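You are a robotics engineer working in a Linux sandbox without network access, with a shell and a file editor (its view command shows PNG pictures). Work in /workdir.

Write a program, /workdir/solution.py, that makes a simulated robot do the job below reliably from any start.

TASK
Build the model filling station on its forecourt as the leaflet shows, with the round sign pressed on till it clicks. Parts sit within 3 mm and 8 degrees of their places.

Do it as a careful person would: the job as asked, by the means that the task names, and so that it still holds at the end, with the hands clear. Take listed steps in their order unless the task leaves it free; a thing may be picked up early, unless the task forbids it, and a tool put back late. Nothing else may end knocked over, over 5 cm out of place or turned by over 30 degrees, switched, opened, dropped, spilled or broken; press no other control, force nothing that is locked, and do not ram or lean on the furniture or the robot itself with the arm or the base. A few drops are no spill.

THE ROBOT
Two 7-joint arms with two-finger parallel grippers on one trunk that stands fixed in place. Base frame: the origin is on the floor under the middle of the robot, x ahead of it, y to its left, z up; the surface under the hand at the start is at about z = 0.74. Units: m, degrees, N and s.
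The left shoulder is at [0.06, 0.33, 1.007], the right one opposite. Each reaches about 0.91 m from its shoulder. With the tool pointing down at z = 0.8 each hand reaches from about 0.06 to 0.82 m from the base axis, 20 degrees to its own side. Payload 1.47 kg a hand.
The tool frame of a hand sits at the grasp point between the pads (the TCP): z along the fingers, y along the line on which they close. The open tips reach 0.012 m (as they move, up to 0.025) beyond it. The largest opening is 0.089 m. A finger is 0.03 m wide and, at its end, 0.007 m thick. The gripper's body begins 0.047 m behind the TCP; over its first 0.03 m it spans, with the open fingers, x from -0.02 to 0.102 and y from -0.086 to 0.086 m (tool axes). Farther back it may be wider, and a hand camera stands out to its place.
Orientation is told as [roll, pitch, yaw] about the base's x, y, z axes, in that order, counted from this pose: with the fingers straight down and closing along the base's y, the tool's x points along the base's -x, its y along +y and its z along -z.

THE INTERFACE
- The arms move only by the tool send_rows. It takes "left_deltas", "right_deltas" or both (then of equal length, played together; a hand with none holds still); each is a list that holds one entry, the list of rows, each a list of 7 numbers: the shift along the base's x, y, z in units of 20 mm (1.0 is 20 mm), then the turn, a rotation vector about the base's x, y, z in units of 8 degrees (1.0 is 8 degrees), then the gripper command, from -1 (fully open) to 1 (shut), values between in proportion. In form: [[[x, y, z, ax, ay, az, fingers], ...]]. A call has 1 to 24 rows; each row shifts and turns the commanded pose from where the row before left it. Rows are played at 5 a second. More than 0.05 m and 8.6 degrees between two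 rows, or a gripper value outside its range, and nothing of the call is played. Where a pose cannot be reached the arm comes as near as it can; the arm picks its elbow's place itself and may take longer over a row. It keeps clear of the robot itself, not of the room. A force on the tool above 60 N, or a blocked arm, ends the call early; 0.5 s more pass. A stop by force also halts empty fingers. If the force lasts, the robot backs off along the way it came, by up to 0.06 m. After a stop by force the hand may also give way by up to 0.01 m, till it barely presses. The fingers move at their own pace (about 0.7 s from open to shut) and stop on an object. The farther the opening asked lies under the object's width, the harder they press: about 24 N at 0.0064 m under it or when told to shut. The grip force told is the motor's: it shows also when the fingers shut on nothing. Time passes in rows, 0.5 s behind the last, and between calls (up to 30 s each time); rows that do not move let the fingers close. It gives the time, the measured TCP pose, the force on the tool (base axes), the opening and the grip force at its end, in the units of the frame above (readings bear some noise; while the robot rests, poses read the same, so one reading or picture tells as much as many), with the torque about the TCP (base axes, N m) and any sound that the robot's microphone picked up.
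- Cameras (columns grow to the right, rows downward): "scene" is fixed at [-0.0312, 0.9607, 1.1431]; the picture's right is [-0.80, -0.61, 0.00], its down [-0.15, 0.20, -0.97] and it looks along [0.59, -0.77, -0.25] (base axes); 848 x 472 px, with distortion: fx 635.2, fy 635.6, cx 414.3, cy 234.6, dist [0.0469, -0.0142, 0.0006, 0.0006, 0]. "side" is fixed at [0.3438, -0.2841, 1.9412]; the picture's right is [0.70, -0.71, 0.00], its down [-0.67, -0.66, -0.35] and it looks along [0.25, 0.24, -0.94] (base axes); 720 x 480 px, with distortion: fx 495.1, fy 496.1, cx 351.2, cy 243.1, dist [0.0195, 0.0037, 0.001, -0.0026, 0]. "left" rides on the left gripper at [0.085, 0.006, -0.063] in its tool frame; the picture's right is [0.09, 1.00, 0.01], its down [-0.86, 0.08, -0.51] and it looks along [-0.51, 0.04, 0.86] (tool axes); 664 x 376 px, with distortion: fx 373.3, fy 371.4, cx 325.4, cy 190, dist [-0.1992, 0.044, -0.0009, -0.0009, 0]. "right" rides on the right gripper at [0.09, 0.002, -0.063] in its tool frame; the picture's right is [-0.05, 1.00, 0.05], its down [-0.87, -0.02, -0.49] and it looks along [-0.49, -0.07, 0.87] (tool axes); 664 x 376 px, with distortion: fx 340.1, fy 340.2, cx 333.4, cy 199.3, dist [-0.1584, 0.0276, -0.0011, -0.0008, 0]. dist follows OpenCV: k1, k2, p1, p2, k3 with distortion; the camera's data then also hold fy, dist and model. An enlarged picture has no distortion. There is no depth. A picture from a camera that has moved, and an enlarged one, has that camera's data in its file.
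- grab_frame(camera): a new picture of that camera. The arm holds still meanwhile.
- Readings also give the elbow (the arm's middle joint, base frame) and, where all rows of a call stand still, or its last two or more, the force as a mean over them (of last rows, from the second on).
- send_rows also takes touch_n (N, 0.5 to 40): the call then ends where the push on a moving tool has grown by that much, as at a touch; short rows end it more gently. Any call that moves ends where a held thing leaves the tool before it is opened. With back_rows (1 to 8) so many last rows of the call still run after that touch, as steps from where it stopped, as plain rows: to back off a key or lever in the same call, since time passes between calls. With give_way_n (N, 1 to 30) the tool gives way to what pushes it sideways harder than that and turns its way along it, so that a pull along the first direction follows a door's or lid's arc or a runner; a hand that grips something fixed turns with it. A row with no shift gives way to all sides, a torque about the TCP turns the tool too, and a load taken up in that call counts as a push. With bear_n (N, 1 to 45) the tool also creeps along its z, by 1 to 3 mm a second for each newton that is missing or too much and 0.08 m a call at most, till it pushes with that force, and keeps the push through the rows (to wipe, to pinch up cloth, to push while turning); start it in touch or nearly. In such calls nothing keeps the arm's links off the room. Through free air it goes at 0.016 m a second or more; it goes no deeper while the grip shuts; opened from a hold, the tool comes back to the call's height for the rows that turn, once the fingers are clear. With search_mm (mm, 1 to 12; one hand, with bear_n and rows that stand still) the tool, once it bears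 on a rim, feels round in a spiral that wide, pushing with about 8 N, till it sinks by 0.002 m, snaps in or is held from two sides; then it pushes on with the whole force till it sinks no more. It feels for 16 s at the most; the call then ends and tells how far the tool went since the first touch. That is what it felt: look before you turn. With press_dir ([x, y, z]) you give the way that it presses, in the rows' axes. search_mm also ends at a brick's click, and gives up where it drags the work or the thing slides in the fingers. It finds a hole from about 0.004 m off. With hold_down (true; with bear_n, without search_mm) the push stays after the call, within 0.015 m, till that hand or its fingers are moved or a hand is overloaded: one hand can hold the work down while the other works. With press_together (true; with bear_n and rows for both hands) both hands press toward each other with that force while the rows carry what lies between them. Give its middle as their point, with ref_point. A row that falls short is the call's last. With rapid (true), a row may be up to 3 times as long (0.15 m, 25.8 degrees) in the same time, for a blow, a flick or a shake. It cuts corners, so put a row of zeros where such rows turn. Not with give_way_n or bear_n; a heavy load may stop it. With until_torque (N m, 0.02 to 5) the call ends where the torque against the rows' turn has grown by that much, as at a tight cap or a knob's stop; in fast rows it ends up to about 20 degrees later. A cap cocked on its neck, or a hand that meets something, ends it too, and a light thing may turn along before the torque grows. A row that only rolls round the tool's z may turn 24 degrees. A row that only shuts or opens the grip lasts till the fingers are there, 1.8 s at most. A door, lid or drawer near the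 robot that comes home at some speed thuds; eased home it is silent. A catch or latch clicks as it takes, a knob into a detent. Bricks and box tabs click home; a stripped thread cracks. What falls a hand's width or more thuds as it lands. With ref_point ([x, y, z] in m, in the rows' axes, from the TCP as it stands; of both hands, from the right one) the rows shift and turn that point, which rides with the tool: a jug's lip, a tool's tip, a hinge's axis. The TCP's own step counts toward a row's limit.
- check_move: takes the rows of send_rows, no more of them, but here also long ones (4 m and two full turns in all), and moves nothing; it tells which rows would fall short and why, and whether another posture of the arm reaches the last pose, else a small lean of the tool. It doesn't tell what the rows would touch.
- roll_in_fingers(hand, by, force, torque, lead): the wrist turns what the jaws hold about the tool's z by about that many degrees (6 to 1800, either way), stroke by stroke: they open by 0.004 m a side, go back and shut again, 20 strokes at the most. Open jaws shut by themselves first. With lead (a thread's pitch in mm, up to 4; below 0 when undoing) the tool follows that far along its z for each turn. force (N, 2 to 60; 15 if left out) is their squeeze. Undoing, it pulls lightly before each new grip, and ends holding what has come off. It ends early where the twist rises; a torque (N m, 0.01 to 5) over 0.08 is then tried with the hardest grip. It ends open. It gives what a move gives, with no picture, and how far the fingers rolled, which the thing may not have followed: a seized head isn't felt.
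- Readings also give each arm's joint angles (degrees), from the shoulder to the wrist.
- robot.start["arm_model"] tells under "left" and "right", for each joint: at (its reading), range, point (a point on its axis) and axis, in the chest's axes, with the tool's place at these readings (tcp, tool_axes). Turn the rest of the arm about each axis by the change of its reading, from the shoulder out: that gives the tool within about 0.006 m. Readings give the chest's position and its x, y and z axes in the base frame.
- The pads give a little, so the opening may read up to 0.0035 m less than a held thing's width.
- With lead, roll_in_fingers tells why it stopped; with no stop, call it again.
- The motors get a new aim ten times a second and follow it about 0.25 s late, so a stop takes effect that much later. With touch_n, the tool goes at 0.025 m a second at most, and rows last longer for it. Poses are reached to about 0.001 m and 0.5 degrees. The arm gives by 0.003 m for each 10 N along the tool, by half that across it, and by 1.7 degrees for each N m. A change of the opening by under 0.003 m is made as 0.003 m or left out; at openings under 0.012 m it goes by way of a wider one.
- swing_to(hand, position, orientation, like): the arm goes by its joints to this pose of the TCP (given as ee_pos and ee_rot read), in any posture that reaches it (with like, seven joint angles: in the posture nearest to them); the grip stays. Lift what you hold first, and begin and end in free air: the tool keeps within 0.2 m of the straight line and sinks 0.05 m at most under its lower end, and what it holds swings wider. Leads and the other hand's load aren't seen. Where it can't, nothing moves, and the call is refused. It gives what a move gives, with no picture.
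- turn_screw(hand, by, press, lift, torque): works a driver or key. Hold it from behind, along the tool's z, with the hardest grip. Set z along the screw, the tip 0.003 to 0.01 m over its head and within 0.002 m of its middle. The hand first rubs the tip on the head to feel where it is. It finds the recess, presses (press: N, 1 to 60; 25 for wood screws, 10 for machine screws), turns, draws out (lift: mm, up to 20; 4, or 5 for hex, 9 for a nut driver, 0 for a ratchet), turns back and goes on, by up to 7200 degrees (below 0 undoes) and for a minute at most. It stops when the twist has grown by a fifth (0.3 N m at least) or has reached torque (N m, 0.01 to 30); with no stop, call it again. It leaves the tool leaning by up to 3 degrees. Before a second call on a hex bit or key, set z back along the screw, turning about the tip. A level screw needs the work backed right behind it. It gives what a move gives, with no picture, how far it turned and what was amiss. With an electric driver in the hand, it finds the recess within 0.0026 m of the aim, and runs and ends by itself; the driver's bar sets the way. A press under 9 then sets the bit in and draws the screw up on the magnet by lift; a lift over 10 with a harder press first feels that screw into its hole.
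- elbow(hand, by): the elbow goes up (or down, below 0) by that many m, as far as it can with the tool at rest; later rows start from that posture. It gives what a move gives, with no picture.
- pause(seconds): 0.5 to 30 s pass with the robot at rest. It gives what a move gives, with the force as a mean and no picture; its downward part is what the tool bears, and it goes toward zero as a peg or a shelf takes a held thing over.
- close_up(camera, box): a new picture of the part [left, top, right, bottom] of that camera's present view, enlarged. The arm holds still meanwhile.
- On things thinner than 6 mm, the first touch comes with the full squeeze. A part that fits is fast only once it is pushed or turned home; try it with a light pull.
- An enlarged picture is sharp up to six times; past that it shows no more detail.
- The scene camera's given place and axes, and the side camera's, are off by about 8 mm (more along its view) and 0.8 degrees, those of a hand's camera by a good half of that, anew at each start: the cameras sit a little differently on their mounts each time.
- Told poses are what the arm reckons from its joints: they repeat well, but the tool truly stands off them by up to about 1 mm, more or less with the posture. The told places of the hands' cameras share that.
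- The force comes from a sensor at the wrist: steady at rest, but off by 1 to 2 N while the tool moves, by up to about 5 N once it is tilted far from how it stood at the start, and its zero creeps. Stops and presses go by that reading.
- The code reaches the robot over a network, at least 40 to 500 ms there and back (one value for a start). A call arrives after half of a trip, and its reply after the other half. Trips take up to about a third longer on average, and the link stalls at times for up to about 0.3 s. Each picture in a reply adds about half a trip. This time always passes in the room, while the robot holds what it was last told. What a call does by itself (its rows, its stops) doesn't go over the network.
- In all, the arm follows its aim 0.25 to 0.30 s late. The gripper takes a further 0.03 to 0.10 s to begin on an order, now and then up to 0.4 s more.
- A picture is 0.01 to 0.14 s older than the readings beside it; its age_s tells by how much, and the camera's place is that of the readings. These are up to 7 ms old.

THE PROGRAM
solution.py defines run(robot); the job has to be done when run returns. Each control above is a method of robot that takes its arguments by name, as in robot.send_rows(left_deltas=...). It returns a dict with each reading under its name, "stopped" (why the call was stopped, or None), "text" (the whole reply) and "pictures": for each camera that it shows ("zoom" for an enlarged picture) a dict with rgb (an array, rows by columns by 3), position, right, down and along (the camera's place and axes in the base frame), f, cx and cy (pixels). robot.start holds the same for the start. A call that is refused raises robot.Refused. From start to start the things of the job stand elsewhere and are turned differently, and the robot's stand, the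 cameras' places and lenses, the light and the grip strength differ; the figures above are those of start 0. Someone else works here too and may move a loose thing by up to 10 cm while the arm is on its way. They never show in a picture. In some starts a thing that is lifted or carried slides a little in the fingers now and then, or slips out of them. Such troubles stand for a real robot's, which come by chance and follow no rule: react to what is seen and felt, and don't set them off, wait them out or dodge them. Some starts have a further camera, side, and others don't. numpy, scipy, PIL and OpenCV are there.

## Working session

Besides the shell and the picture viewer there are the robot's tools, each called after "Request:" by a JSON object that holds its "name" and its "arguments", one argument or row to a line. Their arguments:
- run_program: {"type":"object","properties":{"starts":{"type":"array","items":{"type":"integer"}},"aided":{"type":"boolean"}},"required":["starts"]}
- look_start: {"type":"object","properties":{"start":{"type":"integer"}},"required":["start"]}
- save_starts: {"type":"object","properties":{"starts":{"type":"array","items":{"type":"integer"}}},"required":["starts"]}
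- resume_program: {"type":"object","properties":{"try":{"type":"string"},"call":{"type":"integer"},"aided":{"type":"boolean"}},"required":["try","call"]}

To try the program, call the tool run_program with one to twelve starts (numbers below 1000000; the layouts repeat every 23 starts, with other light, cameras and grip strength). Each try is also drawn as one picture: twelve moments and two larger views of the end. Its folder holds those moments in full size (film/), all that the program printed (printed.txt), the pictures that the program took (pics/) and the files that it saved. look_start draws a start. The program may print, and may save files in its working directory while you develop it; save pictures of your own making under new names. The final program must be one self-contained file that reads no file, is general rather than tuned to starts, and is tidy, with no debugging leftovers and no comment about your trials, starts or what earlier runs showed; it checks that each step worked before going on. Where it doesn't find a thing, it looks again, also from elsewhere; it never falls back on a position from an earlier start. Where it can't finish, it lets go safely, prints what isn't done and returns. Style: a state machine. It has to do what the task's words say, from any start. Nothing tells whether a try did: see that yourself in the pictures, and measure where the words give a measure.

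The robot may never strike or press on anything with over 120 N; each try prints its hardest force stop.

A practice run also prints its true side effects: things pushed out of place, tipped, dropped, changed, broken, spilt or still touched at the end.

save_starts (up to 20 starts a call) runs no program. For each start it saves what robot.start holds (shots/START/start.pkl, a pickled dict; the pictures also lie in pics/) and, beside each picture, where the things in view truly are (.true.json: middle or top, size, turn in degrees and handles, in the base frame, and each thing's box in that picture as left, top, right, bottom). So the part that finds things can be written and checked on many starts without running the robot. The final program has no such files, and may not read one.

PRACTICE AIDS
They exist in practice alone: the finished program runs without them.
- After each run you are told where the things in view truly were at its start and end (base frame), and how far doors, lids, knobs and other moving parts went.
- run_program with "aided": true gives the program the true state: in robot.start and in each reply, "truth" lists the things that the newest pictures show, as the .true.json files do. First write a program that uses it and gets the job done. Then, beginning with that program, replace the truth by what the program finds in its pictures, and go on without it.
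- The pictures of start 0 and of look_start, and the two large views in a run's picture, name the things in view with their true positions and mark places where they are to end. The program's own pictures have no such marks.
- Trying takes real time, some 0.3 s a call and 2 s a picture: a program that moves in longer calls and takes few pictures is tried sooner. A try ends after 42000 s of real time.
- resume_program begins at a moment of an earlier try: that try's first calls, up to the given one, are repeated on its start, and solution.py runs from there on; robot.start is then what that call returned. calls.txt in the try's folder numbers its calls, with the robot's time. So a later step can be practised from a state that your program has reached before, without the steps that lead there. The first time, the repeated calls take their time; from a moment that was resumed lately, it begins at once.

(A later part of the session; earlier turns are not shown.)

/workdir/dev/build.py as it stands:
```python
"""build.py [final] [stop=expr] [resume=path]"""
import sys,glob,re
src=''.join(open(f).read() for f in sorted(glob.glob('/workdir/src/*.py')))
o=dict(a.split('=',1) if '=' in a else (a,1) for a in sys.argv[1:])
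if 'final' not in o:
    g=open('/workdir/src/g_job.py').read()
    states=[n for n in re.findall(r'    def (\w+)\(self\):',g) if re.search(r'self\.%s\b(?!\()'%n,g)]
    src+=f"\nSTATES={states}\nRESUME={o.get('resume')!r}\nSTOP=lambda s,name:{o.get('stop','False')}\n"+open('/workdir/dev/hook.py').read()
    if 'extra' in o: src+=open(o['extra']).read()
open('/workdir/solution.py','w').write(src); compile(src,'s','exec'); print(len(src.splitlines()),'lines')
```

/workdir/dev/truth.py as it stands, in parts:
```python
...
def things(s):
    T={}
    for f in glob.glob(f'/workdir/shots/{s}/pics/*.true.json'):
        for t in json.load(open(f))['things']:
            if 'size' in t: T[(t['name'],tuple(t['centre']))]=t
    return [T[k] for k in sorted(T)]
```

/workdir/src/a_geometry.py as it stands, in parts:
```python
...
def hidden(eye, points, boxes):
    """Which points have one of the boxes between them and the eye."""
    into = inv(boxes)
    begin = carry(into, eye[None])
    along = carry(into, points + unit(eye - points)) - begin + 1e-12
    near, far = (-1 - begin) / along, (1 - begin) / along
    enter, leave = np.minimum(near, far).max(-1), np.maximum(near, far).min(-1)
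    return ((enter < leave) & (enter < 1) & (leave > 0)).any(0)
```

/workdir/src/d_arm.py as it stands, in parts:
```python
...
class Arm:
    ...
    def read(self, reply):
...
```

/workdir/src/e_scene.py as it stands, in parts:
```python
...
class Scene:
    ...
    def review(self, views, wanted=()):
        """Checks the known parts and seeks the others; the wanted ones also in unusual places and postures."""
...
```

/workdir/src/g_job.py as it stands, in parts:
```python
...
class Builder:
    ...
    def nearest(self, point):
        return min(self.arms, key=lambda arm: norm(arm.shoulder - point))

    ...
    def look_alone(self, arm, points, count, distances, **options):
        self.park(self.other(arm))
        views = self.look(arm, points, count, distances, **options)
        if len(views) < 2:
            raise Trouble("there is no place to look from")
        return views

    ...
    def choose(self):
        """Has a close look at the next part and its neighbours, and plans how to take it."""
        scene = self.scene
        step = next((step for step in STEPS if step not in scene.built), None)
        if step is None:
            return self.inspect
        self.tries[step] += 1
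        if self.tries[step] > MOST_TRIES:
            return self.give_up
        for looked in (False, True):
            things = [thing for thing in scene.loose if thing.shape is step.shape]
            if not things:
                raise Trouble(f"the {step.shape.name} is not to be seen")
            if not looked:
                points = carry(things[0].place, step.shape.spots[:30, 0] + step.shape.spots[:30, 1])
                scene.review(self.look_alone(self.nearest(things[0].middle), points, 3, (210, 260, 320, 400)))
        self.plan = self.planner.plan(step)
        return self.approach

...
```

```bash
cd /workdir && cat dev/off.py dev/simscene.py dev/ev.py dev/pl.py dev/show.py tmp/pd.py tmp/pe.py; du -sh runs/*; ls runs/023_start1 runs/023_start1/st; ls shots shots/0
```

```text
"""offline helpers"""
import sys,glob,pickle,time,types; sys.path.insert(0,'/workdir/dev')
exec(''.join(open(f).read() for f in sorted(glob.glob('/workdir/src/*.py'))))
from truth import things
from mont import mont
np.set_printoptions(suppress=True,linewidth=200)
def load(run,gains=None):
    S,tr=pickle.load(open(run+'/shots.pkl','rb'))[:2]
    arms={h:types.SimpleNamespace(correction=np.eye(4),side=h,gains=np.array(gains or [1,1,1.])) for h in('left','right')}; V=[]
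    for s in S:
        a=arms[s['side']]; a.tool=s['tool']; a.width=s['width']
        v=View(s,a,s.get('depth',(s['position'][2]*1000-770)/-s['along'][2])); v.tag=s['tag']; v.rgb=s['rgb']; V.append(v)
    return V,tr,arms
def draw(v,items,others=NO_BOXES,k=1):
    im=cv2.resize(v.rgb[...,::-1],None,fx=k,fy=k).copy()
    for sh,P in items:
        _,seen,shown=v.facing(P,sh.edges); shown&=v.unhidden(sh,P,sh.edges,others)
        for u in v.pixels(seen[shown]):
            if abs(u).max()<1e4: cv2.circle(im,(int(((u[0]+.5)*k-.5)*16),int(((u[1]+.5)*k-.5)*16)),12,(0,255,0),-1,cv2.LINE_AA,4)
    return im
def pp(P): return f"{np.round(origin(P),1)} {np.round(Rotation.from_matrix(P[:3,:3]).as_euler('xyz',degrees=True),1)}"
def grid2(x,y,z,p): return np.stack(np.meshgrid(np.arange(*x,p),np.arange(*y,p),[z]),-1).reshape(-1,3).astype(float)
TN={'short wall':'short shop wall','long wall':'long shop wall','shop front':'shop front','roof':'shop roof','red pump':'red fuel pump','green pump':'green fuel pump','column':'canopy column','canopy':'station canopy','pole':'sign pole','sign':'round sign','taxi':'model taxi'}
def err(sh,P,tr):
    c=carry(P,sh.middle)[0]; T=[t for t in tr if t['name']==TN[sh.name]]
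    if not T: return 'notruth'
    t=min(T,key=lambda t:norm(np.array(t['centre'])*1000-c)); yaw=np.degrees(np.arctan2(P[1,0],P[0,0])); per=360/len(sh.twins)
    if sh.name=='sign': per=180
    d=c-np.array(t['centre'])*1000; a=(yaw+90*(sh.name=='short wall')-t['yaw']+per/2)%per-per/2
    return ('ok ' if norm(d)<3.5 and abs(a)<5 else 'BAD')+f"{np.round(d,1)} {a:.0f} t{t['tilt']}"

GAINS={0:[205,187,171],10:[210,197,179],13:[196,192,175],19:[194,182,170],2:[216,193,177],9:[189,181,178]}
GAINS={k:list(np.mean(v)/np.array(v)) for k,v in GAINS.items()}

def load2(run):
    S,tr,calls,start=pickle.load(open(glob.glob('/workdir/runs/'+run)[0]+'/shots.pkl','rb'))
    class L(dict):
        def __missing__(d,i):
            s=S[i]; a=types.SimpleNamespace(correction=s['correction'],side=s['side'],gains=s['gains'],tool=s['tool'],width=s['width'])
            v=d[i]=View(s,a,s['depth']); v.tag=s['tag']; v.n=i; return v
    return L(),S,tr,calls,start
def trueF(tr):
    f=[t for t in tr if t['name']=='plaster forecourt'][0]; return pose(np.array(f['centre'])*1000+[0,0,6],Z*f['yaw'])
"""truth scenes for offline planning"""
exec(open('/workdir/dev/off.py').read())
SH={s.shape.name:s.shape for s in STEPS}
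def true_things(tr):
    out=[]
    for n,sh in SH.items():
        for t in tr:
            if t['name']!=TN[n]: continue
            R=spin(Z,t['yaw']+90*(n=='short wall'))@(spin(X,90) if t['tilt']>45 else BASE)
            out.append(Thing(sh,pose(np.array(t['centre'])*1000)@R@pose(-sh.middle)))
    return out
def truth_scene(s):
    st=pickle.load(open(f'/workdir/shots/{s}/start.pkl','rb')); rob=types.SimpleNamespace(start=st)
    arms=[Arm(rob,h) for h in('left','right')]; tr=things(s); nm={t['name']:t for t in tr}
    if 'plaster forecourt' in nm: f=nm['plaster forecourt']; F=pose(np.array(f['centre'])*1000+[0,0,6],Z*f['yaw'])
    else: return None,None
    sc=Scene.__new__(Scene); sc.station=Thing(forecourt(),F); sc.table=F@pose((0,30,-24)); sc.board=sc.table@box(350,160,(0,8))[None]; sc.leaflet=Thing(leaflet(),F@pose((366,188,-24)))
    sc.built=[]; sc.clutter=NO_BOXES; sc.loose=true_things(tr)
    return sc,arms
"""ev.py runs... : offline survey evaluation"""
exec(open('/workdir/dev/simscene.py').read())
def setup(run):
    V,S,tr,calls,start=load2(run)
    F=trueF(tr); sc=Scene.__new__(Scene); sc.station=Thing(forecourt(),F); sc.built=[]; sc.loose=[]
    L=open(glob.glob('/workdir/runs/'+run)[0]+'/log.txt').read(); import re
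    m=re.findall(r"cal \[.*'\] (\[.*?\]) (\[.*?\])",L)[-1]; sc.station.place=pose(eval(m[0]),eval(m[1]))
    sc.set_around([V[i] for i in range(4)]); sc.leaflet.place=sc.station.place@pose((365,191,-24))
    return sc,[V[i] for i,s in enumerate(S) if s['tag']=='survey'],tr,start
if __name__=='__main__':
  for run in sys.argv[1:]:
    sc,vs,tr,start=setup(run); t=time.time(); sc.review(vs); t1=time.time(); sc.map_clutter(vs,[])
    out=[]
    for th in sc.loose:
        e=err(th.shape,th.place,tr); s=th.score
        out.append(f"{th.shape.name[:7]} {s:.2f}"+('' if e.startswith('ok') else ' '+e))
    print(run,f'{t1-t:.0f}s','|'.join(out),'MISSING' if sc.missing() else '',[s.name for s in sc.missing()] or '',len(sc.clutter))
"""pl.py runs: plan the whole job offline"""
import sys; runs=sys.argv[1:]; __name__='x'
exec(open('/workdir/dev/ev.py').read())
def scene_of(run):
    f=f'/workdir/tmp/clutter_{run}.pkl'; import os
    sc,vs,tr,start=setup(run); sc.loose=true_things(tr); V,S=load2(run)[:2]
    if not os.path.exists(f): sc.map_clutter(vs,[V[i] for i,s in enumerate(S) if s['tag'] in('orient','calibrate')]); pickle.dump(sc.clutter,open(f,'wb'))
    sc.clutter=pickle.load(open(f,'rb'))
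    rob=types.SimpleNamespace(start=start); arms=[Arm(rob,h) for h in('left','right')]
    for a in arms: a.tool=a.home; a.joints=a.solve(a.home[None])[0][0]
    return sc,arms
for run in runs:
    sc,arms=scene_of(run); P=Planner(arms,sc); out=[]; t0=time.time()
    for step in STEPS:
        for k in range(3):
            try: p=P.plan(step)
            except Trouble: out.append(step.shape.name[:6]+':FAIL'); th=[t for t in sc.loose if t.shape is step.shape][0]; break
            tl=lambda Q:round(angle_between((Q@p.grasp)[:3,2],-Z)); th=p.thing
            out.append(f"{step.shape.name[:6]}:{p.arm.side[0]}{p.width:.0f}/{tl(th.place)}/{tl(sc.goal(p.step))}"+('' if p.step is step else 'STAGE'))
            if p.step is step: break
            th.place=sc.goal(p.step)
        sc.loose.remove(th); sc.set_built(sc.built+[step])
    print(run[4:],len(sc.clutter),f'{time.time()-t0:.0f}s',' '.join(out),flush=True)
"""show.py run[_startS] cols scale indices|tags -> tmp/m.png"""
import sys,pickle,glob; sys.path.insert(0,'/workdir/dev')
from mont import mont
import cv2
r=sys.argv[1].split(':')
d=glob.glob(f'/workdir/runs/{int(r[0]):03d}_'+('start'+r[1] if len(r)>1 else '*'))[0]
S=pickle.load(open(d+'/shots.pkl','rb'))
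if isinstance(S,tuple): S=S[0]
if len(sys.argv)==2: print(' '.join(f"{i}:{s['tag']}" for i,s in enumerate(S))); sys.exit()
sel=[]
for a in sys.argv[4:]:
    sel+=[int(a)] if a.lstrip('-').isdigit() else [i for i,s in enumerate(S) if a in s['tag']]
ims=[]
for i in sel:
    im=S[i]['rgb'][...,::-1].copy(); cv2.putText(im,str(i),(5,22),0,.8,(0,255,255),2); ims.append(im)
print(mont(ims,int(sys.argv[2]),'/workdir/tmp/m.png',float(sys.argv[3])))
import sys; cases=sys.argv[1:]; sys.argv=sys.argv[:1]
exec(open('/workdir/dev/pl.py').read())
import collections
why=collections.Counter()
def works(self, plan):
    arm, thing, step, grasp = plan.arm, plan.thing, plan.step, plan.grasp
    obstacles = np.concatenate([self.obstacles(thing), self.scene.floor])
    goal, take = self.scene.goal(step), thing.place @ grasp
    over = goal @ step.entering(10, step.depth + 10) @ grasp
    taking, shut = arm.hand(min(plan.width + TAKING, WIDE_OPEN)), arm.hand(plan.width)
    loaded = np.concatenate([shut, inv(grasp) @ thing.shape.solids])
    T=[('take',lambda:arm.passes(np.array([take, LIFT @ take, *line(take, take @ HOVER, 12)]), taking, obstacles)),
       ('put',lambda:arm.passes(np.array([over, goal @ step.entering(0, step.depth) @ grasp, goal @ grasp]), shut, obstacles)),
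       ('back',lambda:arm.passes(line(goal @ grasp, goal @ grasp @ HOVER, 12), arm.hand(plan.width + LETTING_GO), obstacles)),
       ('lift',lambda:clearance((LIFT @ thing.boxes)[None], obstacles)[0] > -2),
       ('r1',lambda:arm.route(take @ HOVER, taking, obstacles, start=arm.home) is not None),
       ('r2',lambda:arm.route(over, loaded, obstacles, start=LIFT @ take) is not None)]
    for n,f in T:
        if not f(): why[('S' if step not in STEPS else 'D')+arm.side[0]+n]+=1; return False
    return True
Planner.works=works
for c in cases:
    run,k=c.split(':'); k=int(k); sc,arms=scene_of('023_start'+run); P=Planner(arms,sc)
    for st in STEPS[:k]: sc.loose.remove([t for t in sc.loose if t.shape is st.shape][0])
    sc.set_built(STEPS[:k]); step=STEPS[k]; g=P.grasps[step.shape]; u=np.nonzero(g.merits>-np.inf)[0]; why.clear()
    for th in [t for t in sc.loose if t.shape is step.shape]:
        put=P.rate(th,sc.goal(step)[None],u,LETTING_GO); tk=P.rate(th,th.place@step.shape.twins,u,TAKING)
        print(c,step.shape.name,pp(inv(sc.station.place)@th.place),len(u),'put',np.isfinite(put).sum((1,2)),'take',np.isfinite(tk).sum((1,2)),'both',np.isfinite(tk+put).sum((1,2)),'clutter gap',clearance(th.boxes[None],sc.clutter).round(1),clearance((LIFT@th.boxes)[None],P.obstacles(th)).round(1))
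    try: p=P.plan(step); print('   ok',p.step in STEPS,dict(why))
    except Trouble: print('   FAIL',dict(why))
import sys; sys.argv=sys.argv[:1]
exec(open('/workdir/dev/pl.py').read())
def prep(run,k):
    sc,arms=scene_of('023_start'+run); P=Planner(arms,sc)
    for st in STEPS[:k]: sc.loose.remove([t for t in sc.loose if t.shape is st.shape][0])
    sc.set_built(STEPS[:k]); step=STEPS[k]; g=P.grasps[step.shape]; u=np.nonzero(g.merits>-np.inf)[0]
    return sc,arms,P,step,g,u,[t for t in sc.loose if t.shape is step.shape][0]
for run,k in (('19',5),('19',9),('2',4)):
    sc,arms,P,step,g,u,th=prep(run,k); a=arms[0]
    tools=th.place@g.tools[u]; tilt=angle_between(tools[:,:3,2],-Z); hands=th.place@g.hands(u,16)
    fl=clearance(hands,sc.floor,9); ob=clearance(hands,sc.obstacles(th),9); cl=clearance(hands,sc.clutter,9); j,r=a.solve(tools)
    L=a.body(tools,j,NO_BOXES); lk=np.array([clearance(L[:,i:i+1],sc.leaflet.boxes,60) for i in range(3)]).T
    ok=(tilt<95)&(fl>1.5); print(run,step.shape.name,ok.sum(),(ok&(ob>2)).sum(),(ok&(ob>2)&(cl>2)).sum(),(ok&(ob>2)&r).sum())
    i=np.nonzero(ok&(ob>2)&r)[0]; i=i[np.argsort(-lk[i].min(1))][:40:8]
    for n in i: print('  ',pp(g.tools[u[n]]),tilt[n].round(),j[n].round(),lk[n].round(),ob[n].round(1),cl[n].round(1))
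sc,arms,P,step,g,u,th=prep('19',12); G=sc.goal(step); obs=P.obstacles(th)
for x in (-36,-44,-50):
  for z in (10,14):
    o=''
    for tilt in (30,37,45,52,60,67,75,82):
        for roll in (0,180):
            T=G@pose((x,0,z))@spin(Y,-tilt)@DOWN@spin(Z,roll)@pose((0,0,9-fingertip(41)))
            if origin(T@arms[1].mount)[2]<origin(T@spin(Z,180)@arms[1].mount)[2]: continue
            h=(T@np.concatenate([finger_boxes(41),finger_boxes(49),g.shell]))[None]
            o+=f' {tilt}:{clearance(h,obs,20)[0]:.0f}/{clearance(h,sc.floor,20)[0]:.0f}/{int(arms[1].solve(T[None])[1][0])}'
    print(x,z,o)
print([ (i,np.round(2*norm(b[:3,:3],axis=0))) for i,b in a.links])
956K	runs/003_start5
8.4M	runs/004_start0
1.5M	runs/005_start0
23M	runs/007_start0
1.6M	runs/008_start0
24M	runs/009_start0
7.4M	runs/010_start0
7.5M	runs/011_start0
12M	runs/012_start0
9.1M	runs/013_start0
13M	runs/014_start0
8.0M	runs/015_start0
1.3M	runs/016_start4
2.7M	runs/017_start4
14M	runs/018_start4
21M	runs/019_start0
21M	runs/019_start10
21M	runs/019_start13
21M	runs/019_start19
21M	runs/019_start2
21M	runs/019_start9
24M	runs/020_start0
11M	runs/020_start4
37M	runs/021_start0
23M	runs/021_start4
22M	runs/022_start0
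17M	runs/022_start4
21M	runs/023_start1
21M	runs/023_start10
21M	runs/023_start18
21M	runs/023_start19
21M	runs/023_start2
21M	runs/023_start21
21M	runs/023_start3
6.8M	runs/023_start7
runs/023_start1:
calls.txt
film.png
log.txt
printed.txt
shots.pkl
solution.py
st

runs/023_start1/st:
39.pkl
69.pkl
shots:
0
1
10
102
11
12
13
14
140
15
16
17
18
19
2
20
21
22
23
25
27
3
33
4
46
48
5
50
56
6
69
7
71
8
9

shots/0:
pics
start.pkl
```

View /workdir/tmp/leaf.png

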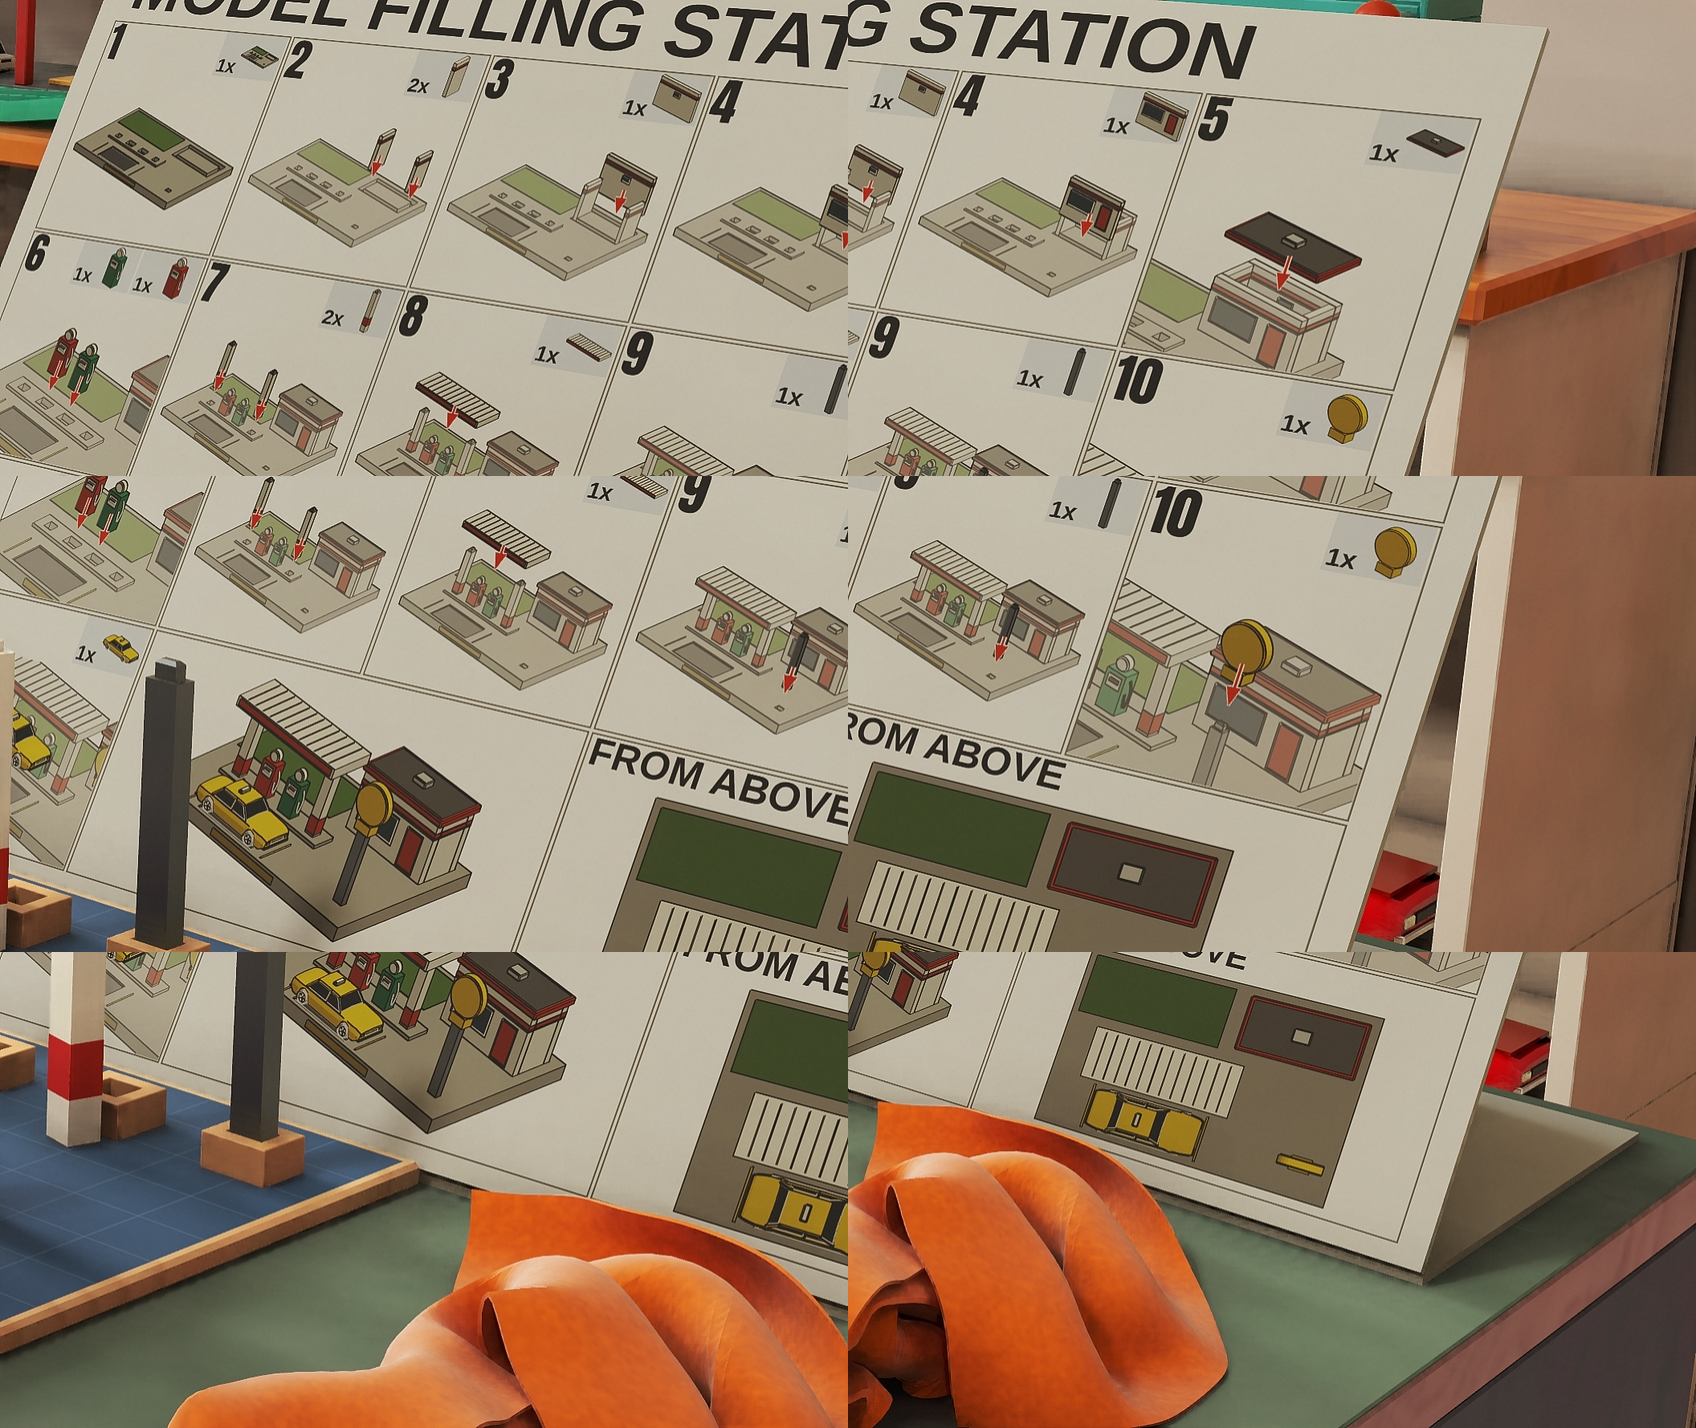

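View /workdir/runs/023_start19/film.png

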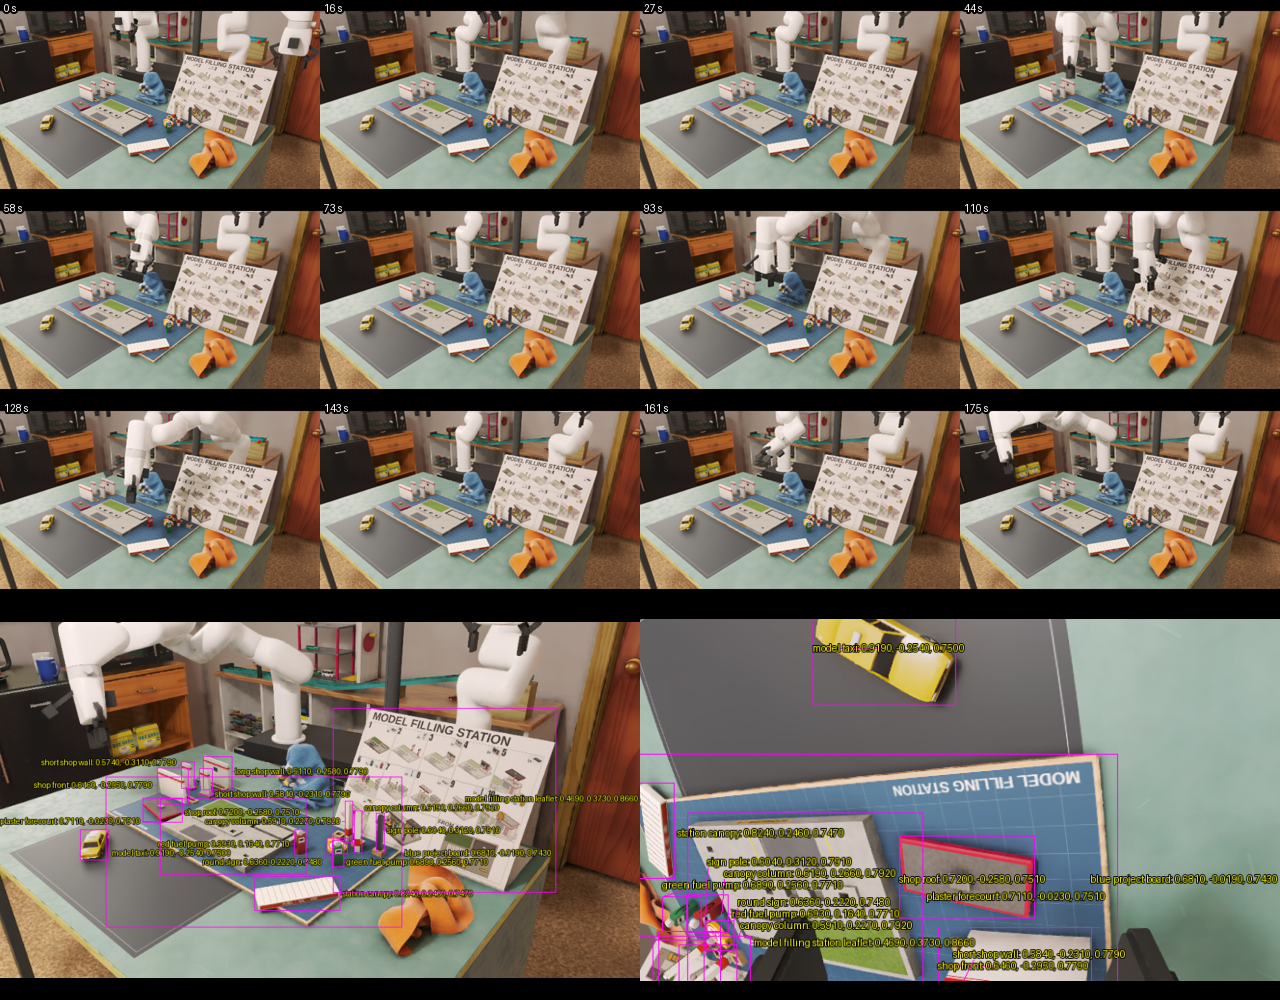

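```bash
cd /workdir && python3 - <<'E'
import re
p='src/g_job.py'; s=open(p).read()
s=s.replace("scene.review(self.look_alone(self.nearest(things[0].middle), points, 3, (210, 260, 320, 400)))","scene.review(self.look_alone(self.nearest(things[0].middle), points, 3, (210, 260, 320, 400)), [step.shape])")
open(p,'w').write(s)
E
python3 dev/build.py "stop=name=='recover' or (name=='choose' and len(s.scene.built)>=5)"; cat dev/truth.py; cat dev/mont.py
```

```text
1796 lines
import json,glob,pickle,numpy as np
def things(s):
    T={}
    for f in glob.glob(f'/workdir/shots/{s}/pics/*.true.json'):
        for t in json.load(open(f))['things']:
            if 'size' in t: T[(t['name'],tuple(t['centre']))]=t
    return [T[k] for k in sorted(T)]
import sys,cv2,numpy as np,glob
def mont(files,cols,out,scale=1.0):
    ims=[cv2.imread(f) if isinstance(f,str) else f for f in files]
    H=max(i.shape[0] for i in ims); W=max(i.shape[1] for i in ims)
    ims=[cv2.copyMakeBorder(i,0,H-i.shape[0],0,W-i.shape[1],cv2.BORDER_CONSTANT) for i in ims]
    while len(ims)%cols: ims.append(ims[0]*0)
    m=np.vstack([np.hstack(ims[i:i+cols]) for i in range(0,len(ims),cols)])
    if scale!=1: m=cv2.resize(m,None,fx=scale,fy=scale,interpolation=cv2.INTER_AREA)
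    cv2.imwrite(out,m); return m.shape
if __name__=='__main__':
    print(mont(sys.argv[4:],int(sys.argv[1]),sys.argv[2],float(sys.argv[3])))
```

Request:
{"name": "run_program", "arguments": {
  "starts": [0,10,13,5],
  "aided": true
}}

```text
start 0: the program ran to its end; ended at 236 s after 101 calls; force stops 0; side effects: fuelstop side0 is still touched; picture: runs/024_start0/film.png
truly, at the start (base frame, m): shop front middle [0.762, 0.267, 0.786], turned 94.0 degrees; long shop wall middle [0.657, 0.26, 0.786], turned -86.0 degrees; short shop wall middle [0.706, 0.304, 0.786], turned -176.0 degrees; short shop wall middle [0.726, 0.23, 0.786], turned -177.0 degrees; shop roof middle [0.545, 0.312, 0.757], turned 87.0 degrees; red fuel pump middle [0.668, -0.205, 0.777], turned 118.0 degrees; green fuel pump middle [0.674, -0.259, 0.777], turned -28.0 degrees; canopy column middle [0.786, -0.204, 0.798], turned 90.0 degrees; canopy column middle [0.781, -0.237, 0.798], turned 16.0 degrees; station canopy middle [0.605, -0.296, 0.754], turned 138.0 degrees; sign pole middle [0.81, -0.296, 0.798], turned 96.0 degrees; model taxi middle [0.406, 0.304, 0.756], turned -155.0 degrees; round sign middle [0.622, -0.224, 0.754], turned -103.0 degrees; plaster forecourt middle [0.626, -0.005, 0.758], turned -86.0 degrees; blue project board middle [0.656, -0.003, 0.75], turned -86.0 degrees
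truly, at the end (base frame, m): shop front middle [0.762, 0.267, 0.786], turned 94.0 degrees; long shop wall middle [0.657, 0.26, 0.786], turned -86.0 degrees; short shop wall middle [0.686, -0.019, 0.811], turned -86.0 degrees; short shop wall middle [0.726, 0.23, 0.786], turned -177.0 degrees; shop roof middle [0.545, 0.312, 0.757], turned 87.0 degrees; red fuel pump middle [0.668, -0.205, 0.777], turned 118.0 degrees; green fuel pump middle [0.674, -0.259, 0.777], turned -28.0 degrees; canopy column middle [0.786, -0.204, 0.798], turned 90.0 degrees; canopy column middle [0.781, -0.237, 0.798], turned 16.0 degrees; station canopy middle [0.605, -0.296, 0.754], turned 138.0 degrees; sign pole middle [0.81, -0.296, 0.798], turned 96.0 degrees; model taxi middle [0.406, 0.304, 0.756], turned -155.0 degrees; round sign middle [0.622, -0.224, 0.754], turned -103.0 degrees; blue project board middle [0.656, -0.003, 0.75], turned -86.0 degrees; plaster forecourt middle [0.626, -0.005, 0.758], turned -86.0 degrees; club t-shirt middle [0.92, 0.05, 0.776], its own corners (two of the hem, then the upper outer ends) [[0.92, -0.031, 0.741], [0.896, 0.047, 0.741], [1.015, 0.076, 0.743], [0.857, -0.014, 0.744]], the middle of its top edge [0.964, 0.147, 0.741], 17% lying open
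aim: the forecourt is not where it was
Not done: short wall, short wall, long wall, shop front, roof, red pump, green pump, column, column, canopy, pole, sign, taxi, click of the sign
robot 235 s real 337 s calls 101 pics 30

start 10: the program ran to its end; ended at 189 s after 98 calls; force stops 0; side effects: fuelstop side0 is still touched; picture: runs/024_start10/film.png
truly, at the start (base frame, m): shop front middle [0.657, 0.256, 0.794], turned 92.0 degrees; long shop wall middle [0.762, 0.259, 0.794], turned 92.0 degrees; short shop wall middle [0.708, 0.298, 0.794], turned -178.0 degrees; short shop wall middle [0.694, 0.199, 0.794], turned -168.0 degrees; shop roof middle [0.589, 0.254, 0.765], turned -70.0 degrees; red fuel pump middle [0.683, -0.271, 0.785], turned -47.0 degrees; green fuel pump middle [0.66, -0.236, 0.785], turned 99.0 degrees; canopy column middle [0.749, -0.236, 0.806], turned 79.0 degrees; canopy column middle [0.779, -0.245, 0.806], turned 109.0 degrees; station canopy middle [0.561, -0.27, 0.762], turned -121.0 degrees; sign pole middle [0.771, -0.343, 0.806], turned 108.0 degrees; model taxi middle [0.508, 0.298, 0.772], turned 85.0 degrees; round sign middle [0.67, -0.308, 0.782], turned 150.0 degrees; model filling station leaflet middle [0.91, -0.364, 0.88], turned -88.0 degrees; plaster forecourt middle [0.614, -0.007, 0.766], turned -88.0 degrees
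truly, at the end (base frame, m): shop front middle [0.657, 0.256, 0.794], turned 92.0 degrees; long shop wall middle [0.762, 0.259, 0.794], turned 92.0 degrees; short shop wall middle [0.672, -0.024, 0.82], turned 92.0 degrees; short shop wall middle [0.694, 0.199, 0.794], turned -168.0 degrees; shop roof middle [0.589, 0.254, 0.765], turned -70.0 degrees; red fuel pump middle [0.683, -0.271, 0.785], turned -47.0 degrees; green fuel pump middle [0.66, -0.236, 0.785], turned 99.0 degrees; canopy column middle [0.749, -0.236, 0.806], turned 79.0 degrees; canopy column middle [0.779, -0.245, 0.806], turned 109.0 degrees; station canopy middle [0.561, -0.27, 0.762], turned -121.0 degrees; sign pole middle [0.771, -0.343, 0.806], turned 108.0 degrees; model taxi middle [0.508, 0.298, 0.772], turned 85.0 degrees; round sign middle [0.67, -0.308, 0.782], turned 150.0 degrees; blue project board middle [0.644, -0.006, 0.758], turned -88.0 degrees; plaster forecourt middle [0.614, -0.007, 0.766], turned -88.0 degrees; club t-shirt middle [0.91, 0.035, 0.784], its own corners (two of the hem, then the upper outer ends) [[0.906, -0.047, 0.749], [0.886, 0.033, 0.749], [1.006, 0.056, 0.751], [0.844, -0.027, 0.752]], the middle of its top edge [0.959, 0.129, 0.749], 17% lying open
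Traceback (most recent call last):
  File "solution.py", line 1792, in run
    B.run()
    ~~~~~^^
  File "solution.py", line 1360, in run
    state = state()
  File "solution.py", line 1749, in g
    try: nxt=f(s)
             ~^^^
  File "solution.py", line 1575, in aim
    score, place = found[found[1][0] > found[0][0] + 0.06]
                   ~~~~~^^^^^^^^^^^^^^^^^^^^^^^^^^^^^^^^^^
TypeError: list indices must be integers or slices, not numpy.bool

robot 188 s real 293 s calls 98 pics 30

start 13: the program ran to its end; ended at 201 s after 104 calls; force stops 0; side effects: fuelstop side1 is still touched; picture: runs/024_start13/film.png
truly, at the start (base frame, m): shop front middle [0.724, 0.444, 0.776], turned -88.0 degrees; long shop wall middle [0.636, 0.421, 0.776], turned -88.0 degrees; short shop wall middle [0.666, 0.456, 0.776], turned -167.0 degrees; short shop wall middle [0.704, 0.371, 0.776], turned -180.0 degrees; shop roof middle [0.363, 0.389, 0.74], turned 100.0 degrees; red fuel pump middle [0.643, -0.105, 0.768], turned 143.0 degrees; green fuel pump middle [0.637, -0.035, 0.768], turned 118.0 degrees; canopy column middle [0.752, -0.067, 0.789], turned -176.0 degrees; canopy column middle [0.748, -0.103, 0.789], turned 92.0 degrees; station canopy middle [0.485, -0.154, 0.744], turned 129.0 degrees; sign pole middle [0.763, -0.145, 0.788], turned 92.0 degrees; model taxi middle [0.564, 0.45, 0.755], turned -46.0 degrees; round sign middle [0.682, -0.078, 0.744], turned 90.0 degrees; plaster forecourt middle [0.594, 0.157, 0.748], turned -88.0 degrees; blue project board middle [0.624, 0.158, 0.74], turned -88.0 degrees
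truly, at the end (base frame, m): shop front middle [0.724, 0.444, 0.776], turned -88.0 degrees; long shop wall middle [0.636, 0.421, 0.776], turned -88.0 degrees; short shop wall middle [0.666, 0.456, 0.776], turned -167.0 degrees; short shop wall middle [0.653, 0.141, 0.802], turned 92.0 degrees; shop roof middle [0.363, 0.389, 0.74], turned 100.0 degrees; red fuel pump middle [0.643, -0.105, 0.768], turned 143.0 degrees; green fuel pump middle [0.637, -0.035, 0.768], turned 118.0 degrees; canopy column middle [0.752, -0.067, 0.789], turned -176.0 degrees; canopy column middle [0.748, -0.103, 0.789], turned 92.0 degrees; station canopy middle [0.485, -0.154, 0.744], turned 129.0 degrees; sign pole middle [0.763, -0.145, 0.788], turned 92.0 degrees; model taxi middle [0.564, 0.45, 0.755], turned -46.0 degrees; round sign middle [0.682, -0.078, 0.744], turned 90.0 degrees; plaster forecourt middle [0.594, 0.157, 0.748], turned -88.0 degrees; blue project board middle [0.624, 0.158, 0.74], turned -88.0 degrees; club t-shirt middle [0.89, 0.2, 0.767], its own corners (two of the hem, then the upper outer ends) [[0.887, 0.119, 0.732], [0.866, 0.199, 0.732], [0.986, 0.223, 0.733], [0.825, 0.139, 0.734]], the middle of its top edge [0.938, 0.295, 0.732], 17% lying open
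Traceback (most recent call last):
  File "solution.py", line 1792, in run
    B.run()
    ~~~~~^^
  File "solution.py", line 1360, in run
    state = state()
  File "solution.py", line 1749, in g
    try: nxt=f(s)
             ~^^^
  File "solution.py", line 1575, in aim
    score, place = found[found[1][0] > found[0][0] + 0.06]
                   ~~~~~^^^^^^^^^^^^^^^^^^^^^^^^^^^^^^^^^^
TypeError: list indices must be integers or slices, not numpy.bool

robot 201 s real 325 s calls 104 pics 30

start 5: the program ran to its end; ended at 194 s after 103 calls; force stops 0; side effects: fuelstop side0 is still touched; picture: runs/024_start5/film.png
truly, at the start (base frame, m): shop front middle [0.67, 0.26, 0.79], turned 97.0 degrees; long shop wall middle [0.774, 0.272, 0.79], turned 97.0 degrees; short shop wall middle [0.717, 0.306, 0.79], turned -173.0 degrees; short shop wall middle [0.727, 0.226, 0.79], turned -173.0 degrees; shop roof middle [0.584, 0.227, 0.762], turned -45.0 degrees; red fuel pump middle [0.738, -0.281, 0.782], turned -89.0 degrees; green fuel pump middle [0.706, -0.189, 0.782], turned 21.0 degrees; canopy column middle [0.801, -0.178, 0.803], turned 7.0 degrees; canopy column middle [0.805, -0.257, 0.803], turned 81.0 degrees; station canopy middle [0.6, -0.276, 0.758], turned 82.0 degrees; sign pole middle [0.833, -0.307, 0.802], turned 93.0 degrees; model taxi middle [0.461, 0.193, 0.765], turned 121.0 degrees; round sign middle [0.701, -0.257, 0.759], turned 161.0 degrees; plaster forecourt middle [0.651, -0.006, 0.762], turned -83.0 degrees; blue project board middle [0.681, -0.003, 0.754], turned -83.0 degrees
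truly, at the end (base frame, m): shop front middle [0.67, 0.26, 0.79], turned 97.0 degrees; long shop wall middle [0.774, 0.272, 0.79], turned 97.0 degrees; short shop wall middle [0.711, -0.018, 0.817], turned -83.0 degrees; short shop wall middle [0.727, 0.226, 0.79], turned -173.0 degrees; shop roof middle [0.584, 0.227, 0.762], turned -45.0 degrees; red fuel pump middle [0.738, -0.281, 0.782], turned -89.0 degrees; green fuel pump middle [0.706, -0.189, 0.782], turned 21.0 degrees; canopy column middle [0.801, -0.178, 0.803], turned 7.0 degrees; canopy column middle [0.805, -0.257, 0.803], turned 81.0 degrees; station canopy middle [0.6, -0.276, 0.758], turned 82.0 degrees; sign pole middle [0.833, -0.307, 0.802], turned 93.0 degrees; model taxi middle [0.461, 0.193, 0.765], turned 121.0 degrees; round sign middle [0.701, -0.257, 0.759], turned 161.0 degrees; blue project board middle [0.681, -0.003, 0.754], turned -83.0 degrees; plaster forecourt middle [0.651, -0.006, 0.762], turned -83.0 degrees; club t-shirt middle [0.942, 0.062, 0.781], its own corners (two of the hem, then the upper outer ends) [[0.946, -0.019, 0.746], [0.918, 0.058, 0.746], [1.036, 0.092, 0.748], [0.883, -0.005, 0.749]], the middle of its top edge [0.982, 0.161, 0.746], 17% lying open
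Traceback (most recent call last):
  File "solution.py", line 1792, in run
    B.run()
    ~~~~~^^
  File "solution.py", line 1360, in run
    state = state()
  File "solution.py", line 1749, in g
    try: nxt=f(s)
             ~^^^
  File "solution.py", line 1575, in aim
    score, place = found[found[1][0] > found[0][0] + 0.06]
                   ~~~~~^^^^^^^^^^^^^^^^^^^^^^^^^^^^^^^^^^
TypeError: list indices must be integers or slices, not numpy.bool

robot 194 s real 310 s calls 103 pics 30
```

```bash
cd /workdir && grep -c REFUSED runs/024_*/log.txt; grep -h "cal \[" runs/024_*/log.txt; grep -h swing_to runs/024_*/log.txt | awk '{print $7,$9}' | sort -n | tail -5;  sed -n '/== choose/,$p' runs/024_start0/log.txt | cut -c1-170; for s in 10 13 5; do grep -A3 "locate" runs/024_start$s/log.txt | grep locate; done; python3 dev/show.py 24:0 3 0.9 27 28 29
```

```text
runs/024_start0/log.txt:0
runs/024_start10/log.txt:0
runs/024_start13/log.txt:0
runs/024_start5/log.txt:0
   cal ['[-2.1, 2.0, -0.6] [0.1, 0.3, -0.0]', '[2.7, 2.9, 1.3] [0.4, -0.0, 0.0]'] [626.1, -4.8, 763.5] [0.0, 0.0, -85.8] leaflet [364.9, 192.3, -24.0] [0.0, 0.0, -0.4]
   cal ['[-4.4, -0.4, 3.4] [0.0, -0.2, -0.2]', '[7.5, -1.6, 3.0] [0.2, 0.1, 0.3]'] [614.3, -8.1, 770.6] [0.0, 0.0, -88.5] leaflet [364.7, 190.6, -24.0] [0.0, 0.0, -0.5]
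   cal ['[-9.2, -0.3, 8.2] [-0.0, 0.3, -0.1]', '[-1.7, 1.8, 2.6] [0.1, 0.2, -0.2]'] [594.5, 157.6, 754.1] [0.0, 0.0, -88.1] leaflet [364.6, 192.3, -24.0] [0.0, 0.0, 0.1]
   cal ['[-2.6, -1.4, 6.6] [0.1, -0.6, 0.6]', '[0.2, 4.0, -3.3] [-0.1, -0.2, 0.2]'] [651.1, -6.4, 768.0] [0.0, 0.0, -83.4] leaflet [365.5, 193.7, -24.0] [0.0, 0.0, -0.0]
6 0.6
6 0.8
7 0.7
7 0.7
9 0.7
== choose call 72 real 255
   #73 t173.7 swing_to r 0  dj 1 dp 0.7 w 88.9  
   #74 t176.0 swing_to l 0  dj 3 dp 1.2 w 88.9  
   #75 t178.9 swing_to l 0  dj 0 dp 0.5 w 88.9  
   picture 24 left
   #77 t181.7 swing_to l 0  dj 1 dp 0.9 w 88.9  
   picture 25 left
   #79 t186.2 swing_to l 0  dj 1 dp 0.4 w 88.9  
   #80 t188.9 swing_to l 0  dj 2 dp 0.9 w 88.9  
   picture 26 left
   review 2s missing [] 
     shop front 0.84 [761.7, 267.6, 747.9] [0.0, -0.0, 94.2] 
     long wall 0.81 [657.1, 259.8, 747.8] [0.1, 0.0, 93.9] 
     roof 0.69 [545.9, 311.2, 748.7] [0.4, -0.2, 86.9] 
     short wall 0.73 [725.7, 229.8, 747.8] [0.1, 0.1, 93.5] 
     short wall 0.72 [705.7, 303.9, 747.8] [0.2, -0.4, 94.1]
   PLAN short wall left w8.0 tilt 15/15 [-1.8, 0.0, 70.5] [180.0, -15.0, 0.0] 
== approach call 81 real 294
   #82 t195.6 send_rows l 1  F [-0.4, 0.0, -0.3] w 24.1  
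   #83 t198.6 swing_to l 0  dj 1 dp 0.3 w 24.1  
   #84 t201.4 swing_to l 0  dj 1 dp 0.8 w 24.1  
   #85 t204.3 swing_to l 0  dj 0 dp 0.7 w 24.1  
   picture 27 left
   locate short wall [27] 0.57 [0.4, 0.1, 0.1] [-0.1, -0.1, 0.3]
== take call 86 real 305
   #87 t206.3 send_rows l 1  F [-0.3, 0.0, -0.3] w 24.1  
   #88 t210.4 send_rows l 15 {'touch_n': 4} F [-0.2, -0.1, -0.1] w 24.1  
   #89 t211.6 send_rows l 1  F [-0.2, 0.1, -0.1] w 24.1  
   #90 t212.9 send_rows l 1  F [-0.2, 0.1, -0.2] w 24.1  
   #91 t214.3 send_rows l 1  F [-0.1, 0.0, 0.0] w 24.1  
   #92 t215.9 send_rows l 1  F [-0.1, 0.2, -0.2] w 9.4  
   #93 t218.2 send_rows l 6  F [0.0, 0.0, -0.1] w 9.4  
== bring call 93 real 317
   #94 t221.1 send_rows l 8  F [-0.2, 0.2, -0.5] w 9.4  
   #95 t223.7 swing_to l 0  dj 0 dp 0.8 w 9.4  
   #96 t226.2 swing_to l 0  dj 0 dp 0.5 w 9.4  
   #97 t228.8 send_rows l 8  F [0.1, 0.0, -0.7] w 9.4  
== aim call 97 real 328
   picture 28 left
   #99 t232.5 swing_to r 0  dj 1 dp 0.7 w 88.9  
   #100 t235.1 swing_to r 0  dj 0 dp 0.9 w 88.9  
   picture 29 right
   locate forecourt [28] 0.00 [0.0, 0.0, 0.0] [0.0, 0.0, 0.0]
!! Trouble('the forecourt is not where it was')
== recover call 101 real 337
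   locate short wall [27] 0.61 [-0.1, 0.5, 0.1] [-0.0, 0.1, -0.2]
   locate forecourt [28] 0.81 [0.4, 0.6, -0.4] [-0.0, 0.0, 0.0]
   locate forecourt [29] 0.78 [-1.3, -0.5, 0.4] [0.0, 0.1, 0.1]
   locate short wall [28, 29] 0.34 [0.4, 0.2, -0.5] [-0.2, 0.3, -0.0]
   locate short wall [28, 29] 0.33 [0.5, 0.2, -0.7] [-0.3, 0.3, -0.1]
   locate short wall [27] 0.70 [-0.1, 0.0, 0.0] [0.1, 0.1, 0.3]
   locate forecourt [28] 0.84 [-0.6, -0.7, -0.3] [-0.0, 0.0, 0.0]
   locate forecourt [29] 0.69 [1.5, 0.8, 0.6] [0.0, 0.0, -0.1]
   locate short wall [28, 29] 0.55 [-0.4, -0.3, 0.7] [0.4, 0.3, 0.2]
   locate short wall [28, 29] 0.55 [-0.4, -0.3, 0.7] [0.4, 0.3, 0.2]
   locate short wall [27] 0.53 [-0.3, 0.3, 0.1] [-0.1, 0.1, 0.8]
   locate forecourt [28] 0.88 [-0.3, 0.4, -0.3] [0.0, 0.0, 0.0]
   locate forecourt [29] 0.80 [0.0, -0.3, 0.2] [0.0, 0.0, 0.1]
   locate short wall [28, 29] 0.43 [0.2, 0.2, -0.5] [-0.3, 0.4, 0.1]
   locate short wall [28, 29] 0.43 [0.2, 0.2, -0.5] [-0.3, 0.4, 0.1]
(339, 1793, 3)
```

View /workdir/tmp/m.png

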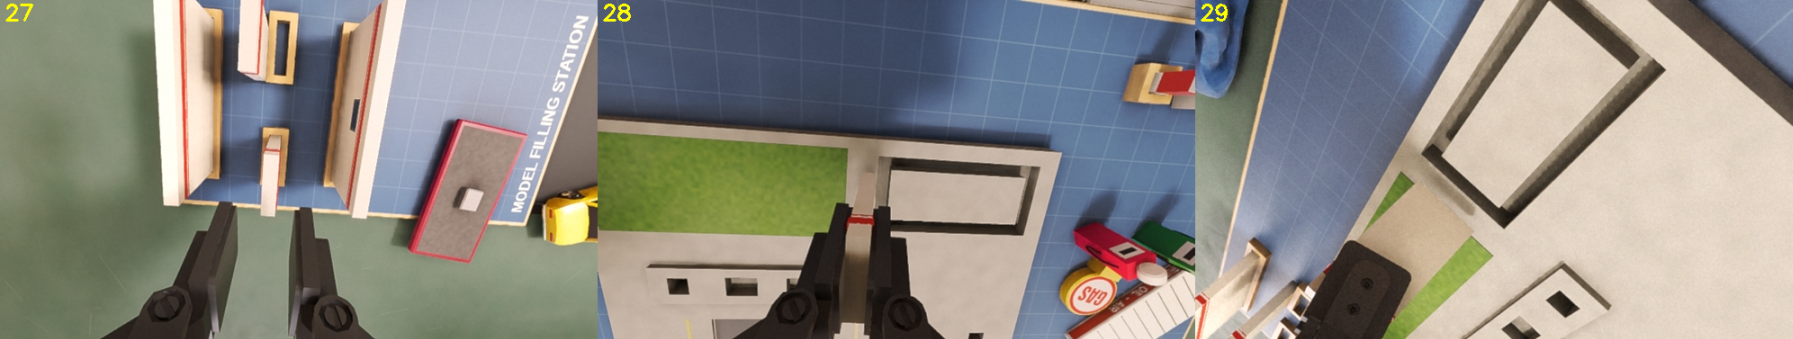

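```bash
cd /workdir && python3 - <<'E'
p='src/a_geometry.py'; s=open(p).read()
s=s.replace("(enter < 1) & (leave > 0)","(enter < 1) & (enter > 0)")
open(p,'w').write(s)
p='src/g_job.py'; s=open(p).read()
s=s.replace("found[found[1][0] > found[0][0] + 0.06]","found[int(found[1][0] > found[0][0] + 0.06)]")
open(p,'w').write(s)
E
python3 dev/build.py "stop=name=='recover'"
```

```text
1796 lines
```

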